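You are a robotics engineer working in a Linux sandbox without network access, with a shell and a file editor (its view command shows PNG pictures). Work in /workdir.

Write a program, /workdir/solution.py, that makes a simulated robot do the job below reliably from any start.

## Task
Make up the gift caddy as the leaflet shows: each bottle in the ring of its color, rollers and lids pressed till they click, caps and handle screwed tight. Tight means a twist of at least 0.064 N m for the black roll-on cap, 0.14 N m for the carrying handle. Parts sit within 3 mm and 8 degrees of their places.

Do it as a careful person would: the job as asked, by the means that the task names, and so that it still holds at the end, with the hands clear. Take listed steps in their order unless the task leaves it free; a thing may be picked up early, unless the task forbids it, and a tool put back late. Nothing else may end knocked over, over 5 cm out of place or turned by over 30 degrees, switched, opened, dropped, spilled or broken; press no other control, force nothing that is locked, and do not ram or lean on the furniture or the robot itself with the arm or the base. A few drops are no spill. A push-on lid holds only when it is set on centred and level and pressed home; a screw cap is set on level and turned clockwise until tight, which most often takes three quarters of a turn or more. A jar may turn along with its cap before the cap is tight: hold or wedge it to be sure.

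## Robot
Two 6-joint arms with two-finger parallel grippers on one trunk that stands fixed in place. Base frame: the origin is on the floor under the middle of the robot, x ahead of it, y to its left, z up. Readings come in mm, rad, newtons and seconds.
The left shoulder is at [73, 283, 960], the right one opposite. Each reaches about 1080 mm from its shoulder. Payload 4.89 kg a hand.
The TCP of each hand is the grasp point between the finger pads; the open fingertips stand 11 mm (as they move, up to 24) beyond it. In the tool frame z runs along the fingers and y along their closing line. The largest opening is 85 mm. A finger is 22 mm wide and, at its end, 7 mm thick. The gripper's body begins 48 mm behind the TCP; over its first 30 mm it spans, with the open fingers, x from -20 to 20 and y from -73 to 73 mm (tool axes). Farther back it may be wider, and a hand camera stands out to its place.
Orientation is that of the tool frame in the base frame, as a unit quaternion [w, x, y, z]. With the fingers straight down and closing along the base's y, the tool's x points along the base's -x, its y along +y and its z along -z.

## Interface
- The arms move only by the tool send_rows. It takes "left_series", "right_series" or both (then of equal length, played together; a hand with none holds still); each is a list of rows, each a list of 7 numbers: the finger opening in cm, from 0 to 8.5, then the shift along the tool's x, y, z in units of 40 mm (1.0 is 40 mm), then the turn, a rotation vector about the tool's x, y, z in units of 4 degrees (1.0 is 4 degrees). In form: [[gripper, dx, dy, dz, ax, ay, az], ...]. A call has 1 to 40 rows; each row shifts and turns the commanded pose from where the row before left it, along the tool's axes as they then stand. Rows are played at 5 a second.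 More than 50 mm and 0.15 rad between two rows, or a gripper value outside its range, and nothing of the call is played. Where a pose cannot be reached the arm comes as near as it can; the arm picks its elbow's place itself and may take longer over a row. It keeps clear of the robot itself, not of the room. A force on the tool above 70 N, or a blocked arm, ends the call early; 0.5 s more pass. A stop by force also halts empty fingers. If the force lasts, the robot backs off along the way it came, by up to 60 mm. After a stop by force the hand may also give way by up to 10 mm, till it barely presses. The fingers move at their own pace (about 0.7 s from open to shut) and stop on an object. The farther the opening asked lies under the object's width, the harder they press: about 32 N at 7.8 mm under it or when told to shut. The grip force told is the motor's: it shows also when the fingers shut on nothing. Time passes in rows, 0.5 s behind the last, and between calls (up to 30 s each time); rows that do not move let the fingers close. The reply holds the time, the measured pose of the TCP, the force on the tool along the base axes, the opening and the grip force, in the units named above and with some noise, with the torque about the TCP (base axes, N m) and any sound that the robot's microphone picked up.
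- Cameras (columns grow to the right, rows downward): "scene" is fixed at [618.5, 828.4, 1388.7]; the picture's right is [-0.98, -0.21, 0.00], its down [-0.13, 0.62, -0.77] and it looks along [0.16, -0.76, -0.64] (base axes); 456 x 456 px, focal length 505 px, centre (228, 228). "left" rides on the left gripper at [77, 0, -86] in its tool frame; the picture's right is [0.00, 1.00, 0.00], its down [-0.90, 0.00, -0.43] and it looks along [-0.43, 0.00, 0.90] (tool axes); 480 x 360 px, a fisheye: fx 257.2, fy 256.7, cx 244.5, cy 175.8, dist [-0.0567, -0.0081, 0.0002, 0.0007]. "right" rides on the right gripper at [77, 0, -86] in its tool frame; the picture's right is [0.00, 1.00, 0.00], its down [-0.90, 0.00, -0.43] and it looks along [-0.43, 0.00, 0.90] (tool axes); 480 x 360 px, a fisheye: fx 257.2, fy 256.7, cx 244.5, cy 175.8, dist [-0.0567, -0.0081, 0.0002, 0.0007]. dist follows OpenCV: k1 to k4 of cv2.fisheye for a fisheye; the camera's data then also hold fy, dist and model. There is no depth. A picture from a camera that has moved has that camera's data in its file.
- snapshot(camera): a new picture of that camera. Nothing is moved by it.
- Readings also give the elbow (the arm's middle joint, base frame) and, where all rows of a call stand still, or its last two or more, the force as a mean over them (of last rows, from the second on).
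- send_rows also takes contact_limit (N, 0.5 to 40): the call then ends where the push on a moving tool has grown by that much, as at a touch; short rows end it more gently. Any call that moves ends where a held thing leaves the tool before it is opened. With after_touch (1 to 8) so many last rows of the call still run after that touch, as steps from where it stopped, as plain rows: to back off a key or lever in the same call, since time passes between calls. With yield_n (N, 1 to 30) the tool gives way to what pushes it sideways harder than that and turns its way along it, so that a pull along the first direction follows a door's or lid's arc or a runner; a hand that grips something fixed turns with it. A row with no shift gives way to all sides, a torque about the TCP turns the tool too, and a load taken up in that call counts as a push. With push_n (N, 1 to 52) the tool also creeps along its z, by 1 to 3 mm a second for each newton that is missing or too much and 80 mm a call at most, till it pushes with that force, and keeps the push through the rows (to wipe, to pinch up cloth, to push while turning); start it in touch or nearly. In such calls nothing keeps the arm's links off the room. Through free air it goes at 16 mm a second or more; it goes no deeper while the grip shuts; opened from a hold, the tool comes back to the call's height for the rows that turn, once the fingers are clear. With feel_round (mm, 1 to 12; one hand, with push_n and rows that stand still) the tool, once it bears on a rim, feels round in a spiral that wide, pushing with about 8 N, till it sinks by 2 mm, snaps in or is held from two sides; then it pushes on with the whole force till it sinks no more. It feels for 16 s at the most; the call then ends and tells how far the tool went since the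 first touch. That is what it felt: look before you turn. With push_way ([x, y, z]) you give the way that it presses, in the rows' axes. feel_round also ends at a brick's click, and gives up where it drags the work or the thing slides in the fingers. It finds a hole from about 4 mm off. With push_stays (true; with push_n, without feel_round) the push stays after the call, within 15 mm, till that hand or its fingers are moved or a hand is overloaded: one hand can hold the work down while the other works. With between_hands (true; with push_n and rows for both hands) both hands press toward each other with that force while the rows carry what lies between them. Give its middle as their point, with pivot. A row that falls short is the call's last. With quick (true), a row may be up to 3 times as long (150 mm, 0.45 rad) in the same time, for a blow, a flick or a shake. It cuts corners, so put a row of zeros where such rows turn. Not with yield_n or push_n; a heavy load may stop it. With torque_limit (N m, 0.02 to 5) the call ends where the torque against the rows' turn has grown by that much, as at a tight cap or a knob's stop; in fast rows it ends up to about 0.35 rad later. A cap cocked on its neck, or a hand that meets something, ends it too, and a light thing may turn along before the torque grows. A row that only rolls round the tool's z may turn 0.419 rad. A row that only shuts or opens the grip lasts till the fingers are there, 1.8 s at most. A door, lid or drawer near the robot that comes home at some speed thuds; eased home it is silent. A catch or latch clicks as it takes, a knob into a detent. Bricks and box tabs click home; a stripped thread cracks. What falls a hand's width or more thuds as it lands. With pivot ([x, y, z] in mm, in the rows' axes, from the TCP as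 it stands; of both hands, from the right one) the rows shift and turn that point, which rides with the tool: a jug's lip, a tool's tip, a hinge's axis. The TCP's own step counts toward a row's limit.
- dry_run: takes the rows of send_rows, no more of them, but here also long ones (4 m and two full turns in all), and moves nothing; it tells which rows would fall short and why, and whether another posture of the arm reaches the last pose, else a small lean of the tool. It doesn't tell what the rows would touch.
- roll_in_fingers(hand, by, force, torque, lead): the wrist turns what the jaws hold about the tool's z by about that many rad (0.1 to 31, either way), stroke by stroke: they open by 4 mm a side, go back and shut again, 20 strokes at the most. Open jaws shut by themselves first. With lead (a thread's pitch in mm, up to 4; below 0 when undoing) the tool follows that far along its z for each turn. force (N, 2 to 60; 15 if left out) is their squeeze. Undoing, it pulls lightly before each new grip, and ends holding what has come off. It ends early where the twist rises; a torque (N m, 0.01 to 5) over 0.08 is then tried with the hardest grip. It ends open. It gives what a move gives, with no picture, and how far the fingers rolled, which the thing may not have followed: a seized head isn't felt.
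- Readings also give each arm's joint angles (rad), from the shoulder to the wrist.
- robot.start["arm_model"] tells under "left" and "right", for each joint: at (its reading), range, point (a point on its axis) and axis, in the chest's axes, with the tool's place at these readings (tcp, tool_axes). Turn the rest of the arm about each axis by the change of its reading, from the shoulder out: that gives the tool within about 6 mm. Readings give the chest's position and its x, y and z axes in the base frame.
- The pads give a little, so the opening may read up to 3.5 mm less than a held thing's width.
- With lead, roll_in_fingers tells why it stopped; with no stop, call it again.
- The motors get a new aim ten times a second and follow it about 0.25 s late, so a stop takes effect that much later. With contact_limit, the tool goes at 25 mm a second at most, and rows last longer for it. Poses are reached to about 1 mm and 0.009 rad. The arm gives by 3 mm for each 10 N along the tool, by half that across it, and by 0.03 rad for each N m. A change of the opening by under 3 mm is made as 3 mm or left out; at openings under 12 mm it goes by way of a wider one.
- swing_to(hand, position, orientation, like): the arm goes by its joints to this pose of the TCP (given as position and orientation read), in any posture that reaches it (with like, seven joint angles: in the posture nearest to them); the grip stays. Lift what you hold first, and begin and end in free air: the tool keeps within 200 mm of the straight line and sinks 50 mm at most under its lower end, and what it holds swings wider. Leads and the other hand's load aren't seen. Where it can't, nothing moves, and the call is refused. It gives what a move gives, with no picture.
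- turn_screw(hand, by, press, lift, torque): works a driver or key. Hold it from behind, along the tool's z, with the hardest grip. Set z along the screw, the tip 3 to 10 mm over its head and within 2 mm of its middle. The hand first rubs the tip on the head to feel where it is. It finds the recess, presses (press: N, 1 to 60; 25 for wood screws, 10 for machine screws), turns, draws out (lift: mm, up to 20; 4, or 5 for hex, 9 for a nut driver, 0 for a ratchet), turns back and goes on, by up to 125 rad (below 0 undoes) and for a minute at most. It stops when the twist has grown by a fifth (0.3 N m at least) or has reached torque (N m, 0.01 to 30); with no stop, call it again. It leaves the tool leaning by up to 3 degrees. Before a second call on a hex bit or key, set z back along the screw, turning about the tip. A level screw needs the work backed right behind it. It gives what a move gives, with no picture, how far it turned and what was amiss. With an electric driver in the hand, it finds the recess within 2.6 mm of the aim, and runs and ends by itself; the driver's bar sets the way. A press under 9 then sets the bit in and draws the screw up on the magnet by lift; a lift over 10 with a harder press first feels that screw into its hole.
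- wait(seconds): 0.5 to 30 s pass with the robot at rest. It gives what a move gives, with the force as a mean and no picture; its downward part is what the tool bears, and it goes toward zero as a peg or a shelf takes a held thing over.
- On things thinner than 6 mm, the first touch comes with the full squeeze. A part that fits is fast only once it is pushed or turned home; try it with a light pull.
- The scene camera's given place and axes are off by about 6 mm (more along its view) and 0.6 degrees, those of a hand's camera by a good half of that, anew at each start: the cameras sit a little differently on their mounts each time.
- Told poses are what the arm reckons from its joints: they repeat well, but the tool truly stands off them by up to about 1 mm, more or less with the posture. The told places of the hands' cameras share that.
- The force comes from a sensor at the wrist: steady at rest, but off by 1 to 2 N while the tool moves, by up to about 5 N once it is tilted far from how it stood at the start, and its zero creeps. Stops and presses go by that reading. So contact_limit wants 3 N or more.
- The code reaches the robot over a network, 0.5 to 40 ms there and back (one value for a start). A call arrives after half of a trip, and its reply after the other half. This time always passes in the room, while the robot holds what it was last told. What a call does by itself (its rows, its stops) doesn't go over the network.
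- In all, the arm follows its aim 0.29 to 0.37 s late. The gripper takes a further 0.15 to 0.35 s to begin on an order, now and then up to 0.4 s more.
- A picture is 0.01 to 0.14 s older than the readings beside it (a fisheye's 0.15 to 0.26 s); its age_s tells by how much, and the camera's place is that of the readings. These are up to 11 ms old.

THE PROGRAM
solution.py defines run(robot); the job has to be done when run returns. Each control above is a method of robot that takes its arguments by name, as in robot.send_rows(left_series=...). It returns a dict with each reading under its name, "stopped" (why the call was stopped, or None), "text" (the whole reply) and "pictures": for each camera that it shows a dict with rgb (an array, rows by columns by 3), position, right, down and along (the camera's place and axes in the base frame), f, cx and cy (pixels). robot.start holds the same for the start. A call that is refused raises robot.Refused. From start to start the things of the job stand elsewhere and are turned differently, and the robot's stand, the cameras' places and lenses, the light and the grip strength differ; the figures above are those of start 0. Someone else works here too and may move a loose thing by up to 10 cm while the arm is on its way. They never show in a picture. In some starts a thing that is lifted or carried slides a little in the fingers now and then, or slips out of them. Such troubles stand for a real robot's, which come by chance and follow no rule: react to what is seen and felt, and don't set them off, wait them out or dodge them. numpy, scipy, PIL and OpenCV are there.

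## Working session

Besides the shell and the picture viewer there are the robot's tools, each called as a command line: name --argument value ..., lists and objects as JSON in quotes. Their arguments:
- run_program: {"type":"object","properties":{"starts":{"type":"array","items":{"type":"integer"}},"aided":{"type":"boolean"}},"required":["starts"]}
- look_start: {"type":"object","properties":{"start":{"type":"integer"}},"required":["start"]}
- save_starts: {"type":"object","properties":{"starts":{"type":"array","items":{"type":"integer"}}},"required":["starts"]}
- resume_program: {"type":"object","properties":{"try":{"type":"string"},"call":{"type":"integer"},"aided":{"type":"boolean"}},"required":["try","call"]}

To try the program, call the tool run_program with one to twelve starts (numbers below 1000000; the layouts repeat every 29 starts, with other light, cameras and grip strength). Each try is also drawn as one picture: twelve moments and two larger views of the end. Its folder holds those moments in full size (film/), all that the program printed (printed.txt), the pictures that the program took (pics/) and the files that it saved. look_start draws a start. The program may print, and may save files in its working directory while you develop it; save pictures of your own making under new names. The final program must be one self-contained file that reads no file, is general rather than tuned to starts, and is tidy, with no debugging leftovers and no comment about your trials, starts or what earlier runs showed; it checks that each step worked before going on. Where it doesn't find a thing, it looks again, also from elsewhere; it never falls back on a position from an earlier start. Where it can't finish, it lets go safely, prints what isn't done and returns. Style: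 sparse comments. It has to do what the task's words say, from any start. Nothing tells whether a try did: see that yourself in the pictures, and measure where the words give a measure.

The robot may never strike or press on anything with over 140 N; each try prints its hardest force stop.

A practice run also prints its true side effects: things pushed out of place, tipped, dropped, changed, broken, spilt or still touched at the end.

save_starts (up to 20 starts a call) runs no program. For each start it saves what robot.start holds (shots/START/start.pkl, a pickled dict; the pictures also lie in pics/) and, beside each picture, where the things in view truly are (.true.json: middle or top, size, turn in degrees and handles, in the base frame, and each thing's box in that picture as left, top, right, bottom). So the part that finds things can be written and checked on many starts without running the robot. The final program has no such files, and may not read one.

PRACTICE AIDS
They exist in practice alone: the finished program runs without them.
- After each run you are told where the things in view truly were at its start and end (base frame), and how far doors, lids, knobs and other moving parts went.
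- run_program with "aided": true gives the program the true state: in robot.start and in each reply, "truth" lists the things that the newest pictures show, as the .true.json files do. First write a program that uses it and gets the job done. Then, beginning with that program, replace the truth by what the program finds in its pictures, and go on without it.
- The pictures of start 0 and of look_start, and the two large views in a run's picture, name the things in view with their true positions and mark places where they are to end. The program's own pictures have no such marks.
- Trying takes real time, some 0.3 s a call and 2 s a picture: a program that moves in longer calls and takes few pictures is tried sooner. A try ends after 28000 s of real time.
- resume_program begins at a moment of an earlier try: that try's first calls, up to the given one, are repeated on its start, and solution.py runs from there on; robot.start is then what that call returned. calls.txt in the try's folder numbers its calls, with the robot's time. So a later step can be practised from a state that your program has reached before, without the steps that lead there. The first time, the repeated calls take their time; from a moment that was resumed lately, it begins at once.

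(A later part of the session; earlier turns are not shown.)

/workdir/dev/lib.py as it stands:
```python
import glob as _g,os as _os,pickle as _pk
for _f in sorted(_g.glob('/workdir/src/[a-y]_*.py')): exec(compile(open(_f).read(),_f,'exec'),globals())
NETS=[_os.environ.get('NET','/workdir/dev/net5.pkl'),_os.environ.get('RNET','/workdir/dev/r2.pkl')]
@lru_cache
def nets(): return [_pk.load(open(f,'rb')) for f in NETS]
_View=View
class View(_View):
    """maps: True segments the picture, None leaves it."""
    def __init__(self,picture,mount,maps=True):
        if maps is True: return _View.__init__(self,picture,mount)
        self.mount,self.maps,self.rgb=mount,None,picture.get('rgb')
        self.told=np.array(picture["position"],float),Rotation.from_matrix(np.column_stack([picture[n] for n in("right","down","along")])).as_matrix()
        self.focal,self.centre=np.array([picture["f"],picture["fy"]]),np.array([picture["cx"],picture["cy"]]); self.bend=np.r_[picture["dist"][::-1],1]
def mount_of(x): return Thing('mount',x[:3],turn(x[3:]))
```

```bash
cd /workdir/dev; export OPENBLAS_NUM_THREADS=1; cat ../build.py; cat harness.py | head -70; timeout 560 python fake.py 58 2>&1 | tail -15
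```

```text
import sys,glob,pickle,lzma,base64,numpy as np
net=[l for f in sys.argv[1].split(',') for l in pickle.load(open(f,'rb'))]; raw=b''
for W,b in net:
    sc=(np.abs(W).max(0)/127+1e-12).astype('<f4'); raw+=np.array(W.shape,'<u2').tobytes()+sc.tobytes()+b.astype('<f4').tobytes()+np.rint(W/sc).astype('i1').tobytes()
t=base64.b85encode(lzma.compress(raw,preset=9)).decode()
src='\n\n'.join(open(f).read() for f in sorted(glob.glob('/workdir/src/[a-y]_*.py')))
src+='\n\n# The weights of the two nets.\nWEIGHTS = """\n'+'\n'.join(t[i:i+120] for i in range(0,len(t),120))+'\n"""\n'
for extra in sys.argv[2:]: src+='\n'+(open(extra).read() if extra.endswith('.py') else extra)+'\n'
open('/workdir/solution.py','w').write(src); print(len(src))
# ---- development harness
import pickle,time,traceback,sys
BLIND=False; UPTO=None; RESUME=None; TEST=None
OUT=open('log.txt','w'); LOG=[]; JOB=[None]; T0=time.time()
def say(*a): print('%6.1f'%JOB[0].link.readings['t'],*[np.round(x,2).tolist() if isinstance(x,(np.ndarray,np.floating)) else x for x in a],flush=True,file=OUT)
_uid=itertools.count()
def dumpthing(t):
    if t is None: return None
    if not hasattr(t,'uid'): t.uid=next(_uid)
    return (t.kind,t.p.copy(),t.R.copy(),t.colour,t.uid)
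def model():
    j=JOB[0]; s=j.scene
    return dict(caddy=dumpthing(s.caddy),boards=[*map(dumpthing,s.boards)],leaflet=dumpthing(s.leaflet),loose=[*map(dumpthing,s.loose)],seated={tuple(k):v.copy() for k,v in s.seated.items()},
        loads={h.name:dumpthing(h.load) for h in j.hands},mounts={h.name:(h.mount.p.copy(),h.mount.R.copy()) for h in j.hands},done=[tuple(k) for k in j.done],bounds=s.bounds,bare=s.bare)
def event(what,**k): LOG.append(dict(event=what,t=JOB[0].link.readings['t'],model=model(),state={k:v for k,v in JOB[0].link.readings.items() if k not in('pictures','text','truth')},**k))
def _look(self):
    st={k:v for k,v in self.link.readings.items() if k not in('pictures','text','truth')}
    r=self.link.call('snapshot',camera=self.name); pic=r['pictures'][self.name]; d=dict(pic); d.pop('rgb')
    tag=[f.name for f in traceback.extract_stack()[:-1] if f.name in('survey','find','fetch','pick','insert','confirm','press','screw','regain_caddy','put_down','audit')]
    LOG.append(dict(d,event='look',hand=self.name,tag=tag[-1] if tag else '',n=r.get('taken'),t=st['t'],state=st,model=model(),truth=r.get('truth')))
    return View(pic,self.mount)
Hand.look=_look
def wrap(cls,name,before=None,after=None):
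    old=getattr(cls,name)
    def new(self,*a,**k):
        b=before(self,*a,**k) if before else None
        r=old(self,*a,**k)
        if after: after(self,b,r,*a,**k)
        return r
    setattr(cls,name,new)
def lean_of(R): return round(float(np.degrees(np.arccos(np.clip(-R[2,2],-1,1)))))
wrap(Job,'advance',lambda s,site:event('advance',site=tuple(site)) or say('--',title(site),site.at,'real %.0f cpu %.0f'%(time.time()-T0,time.process_time())))
wrap(Job,'pick',lambda s,h,part,p,R,w:(say('pick',h.name,part.kind,np.round(part.middle,1),part.axis,'lean',lean_of(R),'open',h.opening),event('pick',hand=h.name,part=dumpthing(part))),lambda s,b,r,h,*a:say(' got',h.width))
wrap(Job,'let_go',lambda s,h,o:event('let_go',hand=h.name))
wrap(Job,'put_down',None,lambda s,b,r,h,site:say('put down',np.round(list(s.scene.loose)[-1].middle),list(s.scene.loose)[-1].axis))
wrap(Job,'recover',lambda s,t:(say('TROUBLE',t),event('trouble',text=str(t))))
_print=print
def print(*a,**k):
    if 'file' in k or 'trying again' not in str(a[0]): _print(*a,**k)
wrap(Job,'survey',None,lambda s,b,r,*a:(say('survey',s.scene.caddy.p,{k:sum(p.kind==k for p in s.scene.loose) for k in PARTS},[(b.kind,np.round(b.p[:2])) for b in s.scene.boards],s.scene.leaflet and np.round(s.scene.leaflet.p),'wall',s.scene.bounds['p'][2,1]+s.scene.bounds['half'][2,1],s.scene.bounds['p'][1,0]-s.scene.bounds['half'][1,0],[h.mount.p.round(1) for h in s.hands]),event('survey')))
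wrap(Job,'gauge',lambda s,h,site,v:(h.load,s.scene.seat(site).p),lambda s,b,r,h,site,v:(say(' gauge dp',h.load.p-b[0].p,'da %.1f'%np.degrees(np.arccos(np.clip(h.load.axis@b[0].axis,-1,1))),'target',(r-b[1])[:2],'agree',np.array([agreement(t,[u]) for t in(h.carried(),s.scene.caddy) for u in v])),event('gauge',hand=h.name,site=tuple(site),wmount=(v[1].mount.p,v[1].mount.R))))
TW=[]
wrap(Hand,'twist',None,lambda s,b,r,*a:TW.append('%.0f'%(100*r)))
wrap(Job,'stroke',lambda *a:TW.clear(),lambda s,b,r,h,site,*a:say('  stroke %.1f+%.2f'%(s.turned[site],r[0]),'twist %.2f drift %.2f'%r[1:],' '.join(TW),'z %.1f'%h.measured()[0][2]))
wrap(Job,'screw_plan',None,lambda s,b,r,site:say(' screw',r[0].name,'lean',lean_of(r[1].grasp.R),'stroke %.1f'%(r[1].first-r[1].last),'hold',r[2] and lean_of(r[2].R)))
def conf(s,site,views,height,*a):
    seen=fit(s.scene.seat(site,height),views,slack((1,1,2),.03),(8,6,4,3,2)); say(' confirm',site.kind,seen.middle-s.scene.seat(site,height).middle,'tilt %.1f'%np.degrees(np.arccos(min(1,seen.axis[2]))),'agree %.2f merit %.2f'%(agreement(seen,views),merit(seen,views)))
wrap(Job,'confirm',conf)
_call=Link.call
def call(self,control,**k):
    r=_call(self,control,**k); self.n=getattr(self,'n',0)+1
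    if control!='snapshot':
        h=[h for h in HANDS if h+'_series' in k][0]; f=sys._getframe(1); names=[]
        while f: names.append(f.f_code.co_name); f=f.f_back
        fine=names[2]=='press' and 'travel' not in names or names[2] in('probe','put_down') and 'travel' not in names
        if r['stopped'] or r.get('heard') or fine: say('   #%d'%self.n,names[2],h[0],r[h+'_position'],'F',r.get(h+'_mean force',r[h+'_force']),'Tz',r[h+'_torque'][2],'w',r[h+'_gripper_width'],r.get('heard') or '',(r['stopped'] or '')[:70])
    return r
Link.call=call
def run(robot):
    if BLIND:
        Job.read_load=lambda s,h,v:event('read_load',hand=h.name); Job.confirm=lambda s,site,*a:SEATS[site.kind].home
        def gauge(s,h,site,v):
            s.scene.track_caddy(v); event('gauge',hand=h.name,site=tuple(site)); return s.scene.seat(site).p*[1,1,0]
        Job.gauge=gauge
    if RESUME:
        def unplain(x):
            if isinstance(x,tuple) and x and x[0]=='nd': return np.frombuffer(x[3],np.dtype(x[1])).reshape(x[2]).copy()
            if isinstance(x,dict): return {k:unplain(v) for k,v in x.items()}
            return type(x)(map(unplain,x)) if isinstance(x,(list,tuple)) else x
        m,more,st=unplain(pickle.loads(lzma.decompress(base64.b85decode(RESUME))))
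The caddy is made up.
58 calls 548 sim 1183 cpu 27 layovers r strokes 2.1 2.1 0.8 1.2 5.2 detours 2 0
```

```bash
cd /workdir/dev; export OPENBLAS_NUM_THREADS=1; cat evr.py | head -40; tail -5 tr3.log; cat mk31.log | tail -8
```

```text
from trainr import *
P=pickle.load(open(sys.argv[1],'rb')); sets=load_sets(P)
for name,test in(('train',False),('test',True)):
    rows={}
    for n,(ims,meta,cl,z) in sets.items():
        if any(n.endswith(h) for h in sys.argv[2:])!=test: continue
        for m,o in zip(meta,z):
            if m['axis'] is None or m['d']>250: continue
            C=cl[m['cl']]; cat='own' if m['own'] else 'watch' if m['held'] else 'lying' if abs(C['label'][2])<.1 else 'seated' if C.get('c',[0,0,0])[2]>800 else 'other'
            rows.setdefault(cat,[]).append((norm(o[:2]),np.degrees(np.arccos(np.clip(unit(o[2:5])@m['axis'],-1,1))),np.exp(o[5]),np.exp(o[6])))
    for k,r in sorted(rows.items()):
        r=np.array(r); sure=r[:,3]<.12
        print(name,k,len(r),'centre',np.percentile(r[:,0],[50,90]).round(2),'axis',np.percentile(r[:,1],[50,90,98]).round(1),'b',np.median(r[:,2:],0).round(2),'sure %.2f'%sure.mean(),np.percentile(r[sure,1],[50,90,99]).round(1) if sure.any() else '')
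print('unlabelled',[(C['name'],C['obs'][0][1],C['hand'],len(C['obs'])) for s in sets.values() for C in s[2] if C['label'] is None and len(C['obs'])>2][:40])
16143 0.45 [1.123 0.186]
23885 0.60 [1.085 0.165]
31363 0.75 [1.038 0.144]
38752 0.90 [0.993 0.123]
43476 [0.95  0.106]
031_start113 190 pictures; shift rms [0.25 0.24 0.35] off 0 held b0.55 b0.53 b0.59 b0.53 r0.33 r0.22 r0.09 r0.45 c0.62 c0.66 c0.66 c0.60 p0.45 p0.62 p0.58 l0.58 l0.59 l0.59 d0.64 h0.46
63s
031_start114 190 pictures; shift rms [0.24 0.23 0.43] off 1 held b0.48 b0.50 b0.54 b0.56 r0.38 r0.32 r0.36 r0.30 c0.67 c0.69 c0.55 c0.56 p0.54 p0.51 l0.50 l0.65 d0.53 h0.58
60s
031_start115 190 pictures; shift rms [0.31 0.28 0.33] off 0 held b0.32 b0.50 b0.32 b0.49 r0.38 r0.34 r0.31 r0.33 c0.51 c0.61 c0.67 c0.49 p0.66 p0.63 p0.63 l0.54 l0.59 l0.58 d0.59 h0.37
62s
031_start116 190 pictures; shift rms [0.27 0.34 0.28] off 0 held b0.47 b0.59 b0.57 b0.52 r0.27 r0.33 r0.34 r0.24 c0.66 c0.44 c0.50 c0.66 p0.66 p0.59 p0.53 l0.54 l0.41 l0.61 d0.66 h0.41
63s
```

```bash
cd /workdir/dev; export OPENBLAS_NUM_THREADS=1; cat train.py | head -60; sed -n 1,200p mkr.py | head -30; ls ../ds ../ds/b | head -80; du -sh ../ds/*; free -m
```

```text
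import os; os.environ['OPENBLAS_NUM_THREADS']='1'
import sys,time,pickle,glob,numpy as np,cv2
cv2.setNumThreads(1)
from concurrent.futures import ThreadPoolExecutor
f32=np.float32; NC=19; W=(24,32,40,40,32); CROP=160; IGN=1<<30
def init(rng):
    def L(k,i,o,g=1.): return [(rng.standard_normal((k*k*i,o))*g*np.sqrt(2/(k*k*i))).astype(f32),np.zeros(o,f32)]
    P=[];c=3
    for n,w in enumerate(W): P+=[L(3 if n==0 else 1,4*c,w,.8),L(3,w,w,.4)]; c=w
    for w in W[-2::-1]: P+=[L(1,c,w,.4),L(3,w,w,.4)]; c=w
    P.append(L(1,c,NC,.2)); P[-1][1][:]=-3; return P
def cols(x):
    n,h,w,c=x.shape; p=np.zeros((n*(h+2)*(w+2)+2*(w+2)+2,c),f32); p[:n*(h+2)*(w+2)].reshape(n,h+2,w+2,c)[:,1:-1,1:-1]=x
    return np.ascontiguousarray(np.lib.stride_tricks.as_strided(p,(len(p)-2,3*c),p.strides))
def conv3(x,Wt):
    n,h,w,c=x.shape; X=cols(x); m=n*(h+2)*(w+2); Wt=Wt.reshape(3,3*c,-1); y=X[:m]@Wt[0]; y+=X[w+2:m+w+2]@Wt[1]; y+=X[2*(w+2):]@Wt[2]
    return y.reshape(n,h+2,w+2,-1)[:,:h,:w],X
class Tape:
    def __init__(s,P): s.P=P; s.i=0; s.st=[]; s.G=[None]*len(P)
    def layer(s,x):
        Wt,b=s.P[s.i]; s.i+=1
        if len(Wt)==x.shape[-1]: s.st.append(x); return (x.reshape(-1,len(Wt))@Wt+b).reshape(*x.shape[:3],-1)
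        y,X=conv3(x,Wt); s.st.append(X); return y+b
    def back(s,g,need=True):
        s.i-=1; Wt,b=s.P[s.i]; X=s.st.pop(); n,h,w,o=g.shape; g2=g.reshape(-1,o); gb=np.ones(len(g2),f32)@g2
        if X.ndim==4: s.G[s.i]=[X.reshape(-1,len(Wt)).T@g2,gb]; return (g2@Wt.T).reshape(n,h,w,-1)
        gp=np.zeros((n,h+2,w+2,o),f32); gp[:,:h,:w]=g; gp=gp.reshape(-1,o); m=len(gp)
        s.G[s.i]=[np.vstack([X[k*(w+2):k*(w+2)+m].T@gp for k in range(3)]),gb]
        if need: return conv3(g,np.ascontiguousarray(Wt.reshape(3,3,-1,o)[::-1,::-1].transpose(0,1,3,2)))[0]
    def refine(s,x):
        x=np.maximum(x,0); y=np.maximum(s.layer(x),0); s.st.append((x>0,y>0)); return x+y
    def rback(s,g):
        a,b=s.st.pop(); return (g+s.back(g*b))*a
def s2d(x): n,h,w,c=x.shape; return x.reshape(n,h//2,2,w//2,2,c).transpose(0,1,3,2,4,5).reshape(n,h//2,w//2,4*c)
def d2s(x): n,h,w,c=x.shape; return x.reshape(n,h,w,2,2,c//4).transpose(0,1,3,2,4,5).reshape(n,2*h,2*w,c//4)
CW=np.array([3,8,4,2,2,4,4,.4,1,2,.5,.5,.4,2,4,2,2,2,2],f32)
def grads(P,x,y,w):
    T=Tape(P); lv=[]
    for _ in W: x=T.refine(T.layer(s2d(x))); lv.append(x)
    for sk in lv[-2::-1]:
        u=T.layer(x); n,h,ww,c=u.shape; x=T.refine((sk.reshape(n,h,2,ww,2,c)+u[:,:,None,:,None]).reshape(sk.shape))
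    z=T.layer(x); p=1/(1+np.exp(-np.clip(z,-20,20))); e=p-y; g=e*w; loss=(g*e).reshape(-1,NC).sum(0); g*=CW/(g.size/NC)
    g=T.back(g); sk=[]
    for _ in W[1:]:
        g=T.rback(g); sk.append(g); g=T.back(g[:,::2,::2]+g[:,1::2,::2]+g[:,::2,1::2]+g[:,1::2,1::2])
    for k in range(len(W)-1,-1,-1):
        g=T.back(T.rback(g),k>0)
        if k: g=d2s(g)+sk[k-1]
    return T.G,loss,(y*w).reshape(-1,NC).sum(0)
class Data:
    def __init__(s,dirs):
        s.items=[]; s.w=[]
        for d in dirs:
            d,_,wt=d.partition(':')
            for f in sorted(glob.glob(d+'/*.pkl')):
                meta=pickle.load(open(f,'rb')); s.items+=[(f[:-4]+'.npy',i,m) for i,m in enumerate(meta)]; s.w+=[float(wt or 1)*m.get('w',1) for m in meta]
        s.cum=np.cumsum(s.w)/sum(s.w); print(len(s.items),'pictures',flush=True)
    def sample(s,rng):
        f,i,m=s.items[np.searchsorted(s.cum,rng.random())]; a=np.array(np.load(f,mmap_mode='r')[i])
        sp=m['spots']
# rectified crops of rollers: python mkr.py a | run...
import sys
from review import load_fit,undump
from replay import *
from label import pose_of
N,MM=84,.65
def crop(rgb,v,c):
    F=upright(unit(c-v.eye)); g=(np.arange(N)+.5-N/2)*MM
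    uv=v.pixels(c+g[None,:,None]*F[:,0]+g[:,None,None]*F[:,1]).astype(np.float32)
    return cv2.remap(rgb,uv,None,cv2.INTER_CUBIC),F
def usable(v,c):
    u=v.pixels(c); return norm(c-v.eye)<400 and 12<u[0]<468 and 10<u[1]<350 and norm(u-v.centre)<240 and dot(unit(c-v.eye),v.axes[:,2])>.3
def save(name,ims,meta,clusters):
    np.save(f'/workdir/ds/r/{name}.npy',np.array(ims)); pickle.dump((meta,clusters),open(f'/workdir/ds/r/{name}.pkl','wb')); print(name,len(ims),len(clusters),flush=True)
if sys.argv[1]=='a':
    ims=[];meta=[];cl=[]
    for s in range(58,86):
        E,V,F,T=load_fit(s)
        for t in T:
            if t.kind!='roller': continue
            cl.append(dict(axis=t.axis,hand=None,name=f'a{s}'))
            for e,v in zip(E,V):
                if usable(v,t.middle): im,Fr=crop(e['rgb'],v,t.middle); ims.append(im); meta.append(dict(cl=len(cl)-1,F=Fr,R=np.eye(3),d=norm(t.middle-v.eye),own=False))
    save('a',ims,meta,cl)
for run in sys.argv[1:]*(sys.argv[1]!='a'):
    L=load(run); E=looks(run,L); lay=int(run.split('start')[1])%29; sv=[e for e in L if e['event']=='survey']
    if not sv: continue
    clean=[t for t in undump(pickle.load(open(f'/workdir/dev/fits/{58+lay}.pkl','rb'))['things']) if t.kind=='roller'] if lay<28 else []
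    g=0
    for e in L: g+=e['event']=='pick'; e['grasp']=g
../ds:
a
b
r

../ds/b:
024_start100.info
024_start100.npy
024_start100.pkl
024_start89.info
024_start89.npy
024_start89.pkl
024_start90.info
024_start90.npy
024_start90.pkl
024_start91.info
024_start91.npy
024_start91.pkl
024_start92.info
024_start92.npy
024_start92.pkl
024_start93.info
024_start93.npy
024_start93.pkl
024_start94.info
024_start94.npy
024_start94.pkl
024_start95.info
024_start95.npy
024_start95.pkl
024_start96.info
024_start96.npy
024_start96.pkl
024_start97.info
024_start97.npy
024_start97.pkl
024_start98.info
024_start98.npy
024_start98.pkl
030_start101.info
030_start101.npy
030_start101.pkl
030_start102.info
030_start102.npy
030_start102.pkl
030_start103.info
030_start103.npy
030_start103.pkl
030_start104.info
030_start104.npy
030_start104.pkl
030_start105.info
030_start105.npy
030_start105.pkl
030_start106.info
030_start106.npy
030_start106.pkl
030_start107.info
030_start107.npy
030_start107.pkl
030_start108.info
030_start108.npy
030_start108.pkl
030_start109.info
030_start109.npy
030_start109.pkl
030_start110.info
030_start110.npy
030_start110.pkl
030_start111.info
030_start111.npy
030_start111.pkl
030_start112.info
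030_start112.npy
030_start112.pkl
031_start113.info
031_start113.npy
031_start113.pkl
031_start114.info
031_start114.npy
484M	../ds/a
3.1G	../ds/b
255M	../ds/r
               total        used        free      shared  buff/cache   available
Mem:            3984        1966        1367          13         916        2018
Swap:              0           0           0
```

```bash
cd /workdir/dev; export OPENBLAS_NUM_THREADS=1; cat trainr.py
```

```text
# python trainr.py out secs lr start threads [holdout prefixes]
from train import *
from lib import heading,UP,unit,norm,rad
WR=(12,24,32,48,64,96); S=64; MM=.6; SRC=.65
def initr(rng):
    def L(k,i,o,g=1.): return [(rng.standard_normal((k*k*i,o))*g*np.sqrt(2/(k*k*i))).astype(f32),np.zeros(o,f32)]
    P=[];c=3
    for n,w in enumerate(WR): P+=[L(3 if n==0 else 1,4*c,w,.8),L(3 if n<5 else 1,w,w,.4)]; c=w
    return P+[L(1,c,7,.1)]
def forward(P,x):
    T=Tape(P)
    for _ in WR: x=T.refine(T.layer(s2d(x)))
    return T,T.layer(x)[:,0,0]
def prep(x):
    x=x.astype(f32); return (x-x.mean((-3,-2),keepdims=True)*f32(.7))/f32(48)
def gradr(P,x,y,has):
    T,z=forward(P,x); g=np.zeros_like(z); st=[]
    for sl,k,w,fl,dim in((slice(0,2),5,1.,.3,2),(slice(2,5),6,has[:,None],.03,2)):
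        e=z[:,sl]-y[:,sl]; n=np.sqrt((e*e).sum(1,keepdims=True)+fl*fl); b=np.exp(z[:,k:k+1]); soft=np.sqrt(b)
        g[:,sl]=w*e/n/b*soft; g[:,k:k+1]=w*(dim-n/b)*.15; st.append(np.median(n[has>0]))
    g=T.back((g/len(z))[:,None,None].astype(f32))
    for k in range(len(WR)-1,-1,-1):
        g=T.back(T.rback(g),k>0)
        if k: g=d2s(g)
    return T.G,np.array(st)
def warp(im,an=0.,fl=1,k=1.,c=(0,0)):
    A=np.array([[np.cos(an)*fl,-np.sin(an)],[np.sin(an)*fl,np.cos(an)]]); B=A*MM*k/SRC
    M=np.c_[B,(len(im)-1)/2+np.array(c)/SRC-B@[(S-1)/2,(S-1)/2]]
    return cv2.warpAffine(im,M,(S,S),flags=cv2.WARP_INVERSE_MAP|cv2.INTER_LINEAR,borderMode=cv2.BORDER_REFLECT),A
def predict(P,ims,c=(0,0),turns=4):
    out=0
    for an in np.arange(turns)*2*np.pi/turns:
        zs=[]
        for i in range(0,len(ims),64):
            X=[warp(np.array(im),an,c=c) for im in ims[i:i+64]]; A=X[0][1]; z=forward(P,prep(np.array([x for x,_ in X])))[1]; z[:,:2]=z[:,:2]@A.T+c; z[:,2:4]=z[:,2:4]@A.T; zs.append(z)
        out=out+np.vstack(zs)/turns
    return out
k=np.arange(3000)+.5; SPH=np.c_[np.sqrt(1-(1-k/1500)**2)[:,None]*np.c_[np.cos(k*2.39996),np.sin(k*2.39996)],1-k/1500]
def candidates(C):
    if C['axis'] is not None: return C['axis'][None]
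    _,t,yaw=C['obs'][0]
    if not C['hand']:
        az=rad(yaw+np.array([90.,-90])) if abs(t-90)<3 else np.arange(72)*np.pi/36
        return heading(az)*np.sin(rad(t))+UP*np.cos(rad(t))
    a=np.arange(360)*np.pi/180; A=np.c_[np.cos(a),0*a,np.sin(a)] if abs(C['nominal'][1])<.3 else SPH
    miss=np.sqrt(np.mean([(np.degrees(np.arccos(np.clip(A@R[2],-1,1)))-t)**2 for R,t,_ in C['obs']],0))
    return A[miss<miss.min()+1] if miss.min()<4 else A[:0]
def load_sets(P=None,quiet=False):
    sets={}
    for f in sorted(glob.glob('/workdir/ds/r/*.pkl')):
        meta,cl=pickle.load(open(f,'rb')); ims=np.load(f[:-4]+'.npy',mmap_mode='r'); z=predict(P,ims,turns=2) if P else None
        for i,C in enumerate(cl):
            A=candidates(C); C['label']=None; I=[k for k,m in enumerate(meta) if m['cl']==i]
            if not len(A): continue
            mean=unit(A.mean(0)+1e-9)
            if (A@mean).min()>.99: C['label']=mean
            elif P and I:
                v=sum(meta[k]['R'].T@meta[k]['F']@z[k,2:5]*np.exp(-2*z[k,6]) for k in I); w=sum(np.exp(-2*z[k,6]) for k in I); d=A@unit(v)
                if d.max()>.9 and norm(v)/w>.6 and w>60: C['label']=A[d.argmax()]
        for m in meta: a=cl[m['cl']]['label']; m['axis']=None if a is None else m['R']@a@m['F']; m['held']=bool(cl[m['cl']]['hand']); m['n']=sum(x['cl']==m['cl'] for x in meta)
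        sets[os.path.basename(f)[:-4]]=(ims,meta,cl,z)
    if not quiet: print(sum(len(s[1]) for s in sets.values()),'crops',sum(m['axis'] is not None for s in sets.values() for m in s[1]),'with axis',flush=True)
    return sets
def sample(im,m,rng):
    c=rng.normal(0,rng.choice([1,2.5]),2).clip(-6,6); k=np.exp(rng.normal(0,.04)); x,A=warp(np.array(im),rng.uniform(0,6.3),rng.choice([-1,1]),k,c); x=x.astype(f32)/255
    if rng.random()<.3: x=cv2.GaussianBlur(x,(0,0),rng.uniform(.5,1.6))
    g=x.mean(2,keepdims=True); x=np.clip(g+(x-g)*f32(rng.uniform(.6,1.3)),0,1)**f32(np.exp(rng.normal(0,.2)))
    x=x*(np.exp(rng.normal(0,.04,3)+rng.normal(0,.2))).astype(f32)+cv2.resize(rng.standard_normal((32,32,3),f32),(S,S))*f32(rng.uniform(0,.02))
    a=np.zeros(3) if m['axis'] is None else m['axis']
    return np.clip(x,0,1)*255,np.r_[-c@A/k,a[:2]@A,a[2]],float(m['axis'] is not None)
if __name__=='__main__':
    out,secs,lr,start,nt=sys.argv[1],float(sys.argv[2]),float(sys.argv[3]),sys.argv[4],int(sys.argv[5]); seed=int(time.time())
    P=initr(np.random.default_rng(0)) if start=='-' else pickle.load(open(start,'rb')); sets=load_sets(start!='-' and P)
    items=[(np.array(s[0][i]),m) for n,s in sets.items() if not any(n.endswith(h) for h in sys.argv[6:]) for i,m in enumerate(s[1])]
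    def wt(m): return (1+2*m['held'])*(1 if m['d']<260 else .35)*(1 if m['axis'] is not None else .3)*min(1,(12/m['n'])**.5)
    cum=np.cumsum([wt(m) for _,m in items]); cum/=cum[-1]; rngs=[np.random.default_rng([seed,k]) for k in range(nt)]
    M=[[np.zeros_like(a) for a in l] for l in P]; V=[[np.zeros_like(a) for a in l] for l in P]; pool=ThreadPoolExecutor(nt); t0=time.time(); it=0; acc=[]; nxt=0
    def work(k):
        x,y,h=map(np.array,zip(*[sample(*items[np.searchsorted(cum,rngs[k].random())],rngs[k]) for _ in range(64//nt)])); return gradr(P,prep(x),y.astype(f32),h.astype(f32))
    while (f:=(time.time()-t0)/secs)<1:
        R=list(pool.map(work,range(nt))); it+=1; a=lr*min(it/40,1,(1-f)*1.3+.01)
        G=[[sum(r[0][i][j] for r in R) for j in(0,1)] for i in range(len(P))]; nrm=np.sqrt(sum((g**2).sum() for l in G for g in l)); avg=nrm if it==1 else .98*avg+.02*min(nrm,2*avg); sc=f32(min(1,1.5*avg/nrm))
        for i,l in enumerate(P):
            for j in(0,1):
                g=G[i][j]*sc; M[i][j]+=.08*(g-M[i][j])
                if j==0 and i<len(P)-1: l[0]*=f32(1-a*.05); l[0]-=f32(a)*ns(.92*M[i][0]+.08*g).astype(f32)
                else: V[i][j]+=.01*(g*g-V[i][j]); l[j]-=f32(a*.2)*M[i][j]/(np.sqrt(V[i][j]/(1-.99**it))+1e-9)
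        acc.append(R[0][1])
        if f>nxt: nxt+=.15; print(it,'%.2f'%f,np.mean(acc,0).round(3),flush=True); acc=[]
    print(it,np.mean(acc,0).round(3)); pickle.dump(P,open(out,'wb'))
```

```bash
cd /workdir/dev; export OPENBLAS_NUM_THREADS=1; df -h /workdir | tail -1
cat > chain.sh <<'E'
while pgrep -f mk2.py >/dev/null; do sleep 5; done
python mkr.py $(cd ../runs; ls -d 031_start*) > mkr31.log 2>&1
python train.py net6.pkl 3900 0.005 net5.pkl ../ds/a:0.8 ../ds/b > t6.log 2>&1
E
nohup bash chain.sh >/dev/null 2>&1 &
cd ..; python build.py dev/net5.pkl,dev/r3.pkl dev/harness.py; rm -rf dev/src_032; cp -r src dev/src_032; ls runs | tail -3
```

```text
/dev/vda        252G  9.1G   73G  12% /
531563
031_start122
031_start123
031_start124
```

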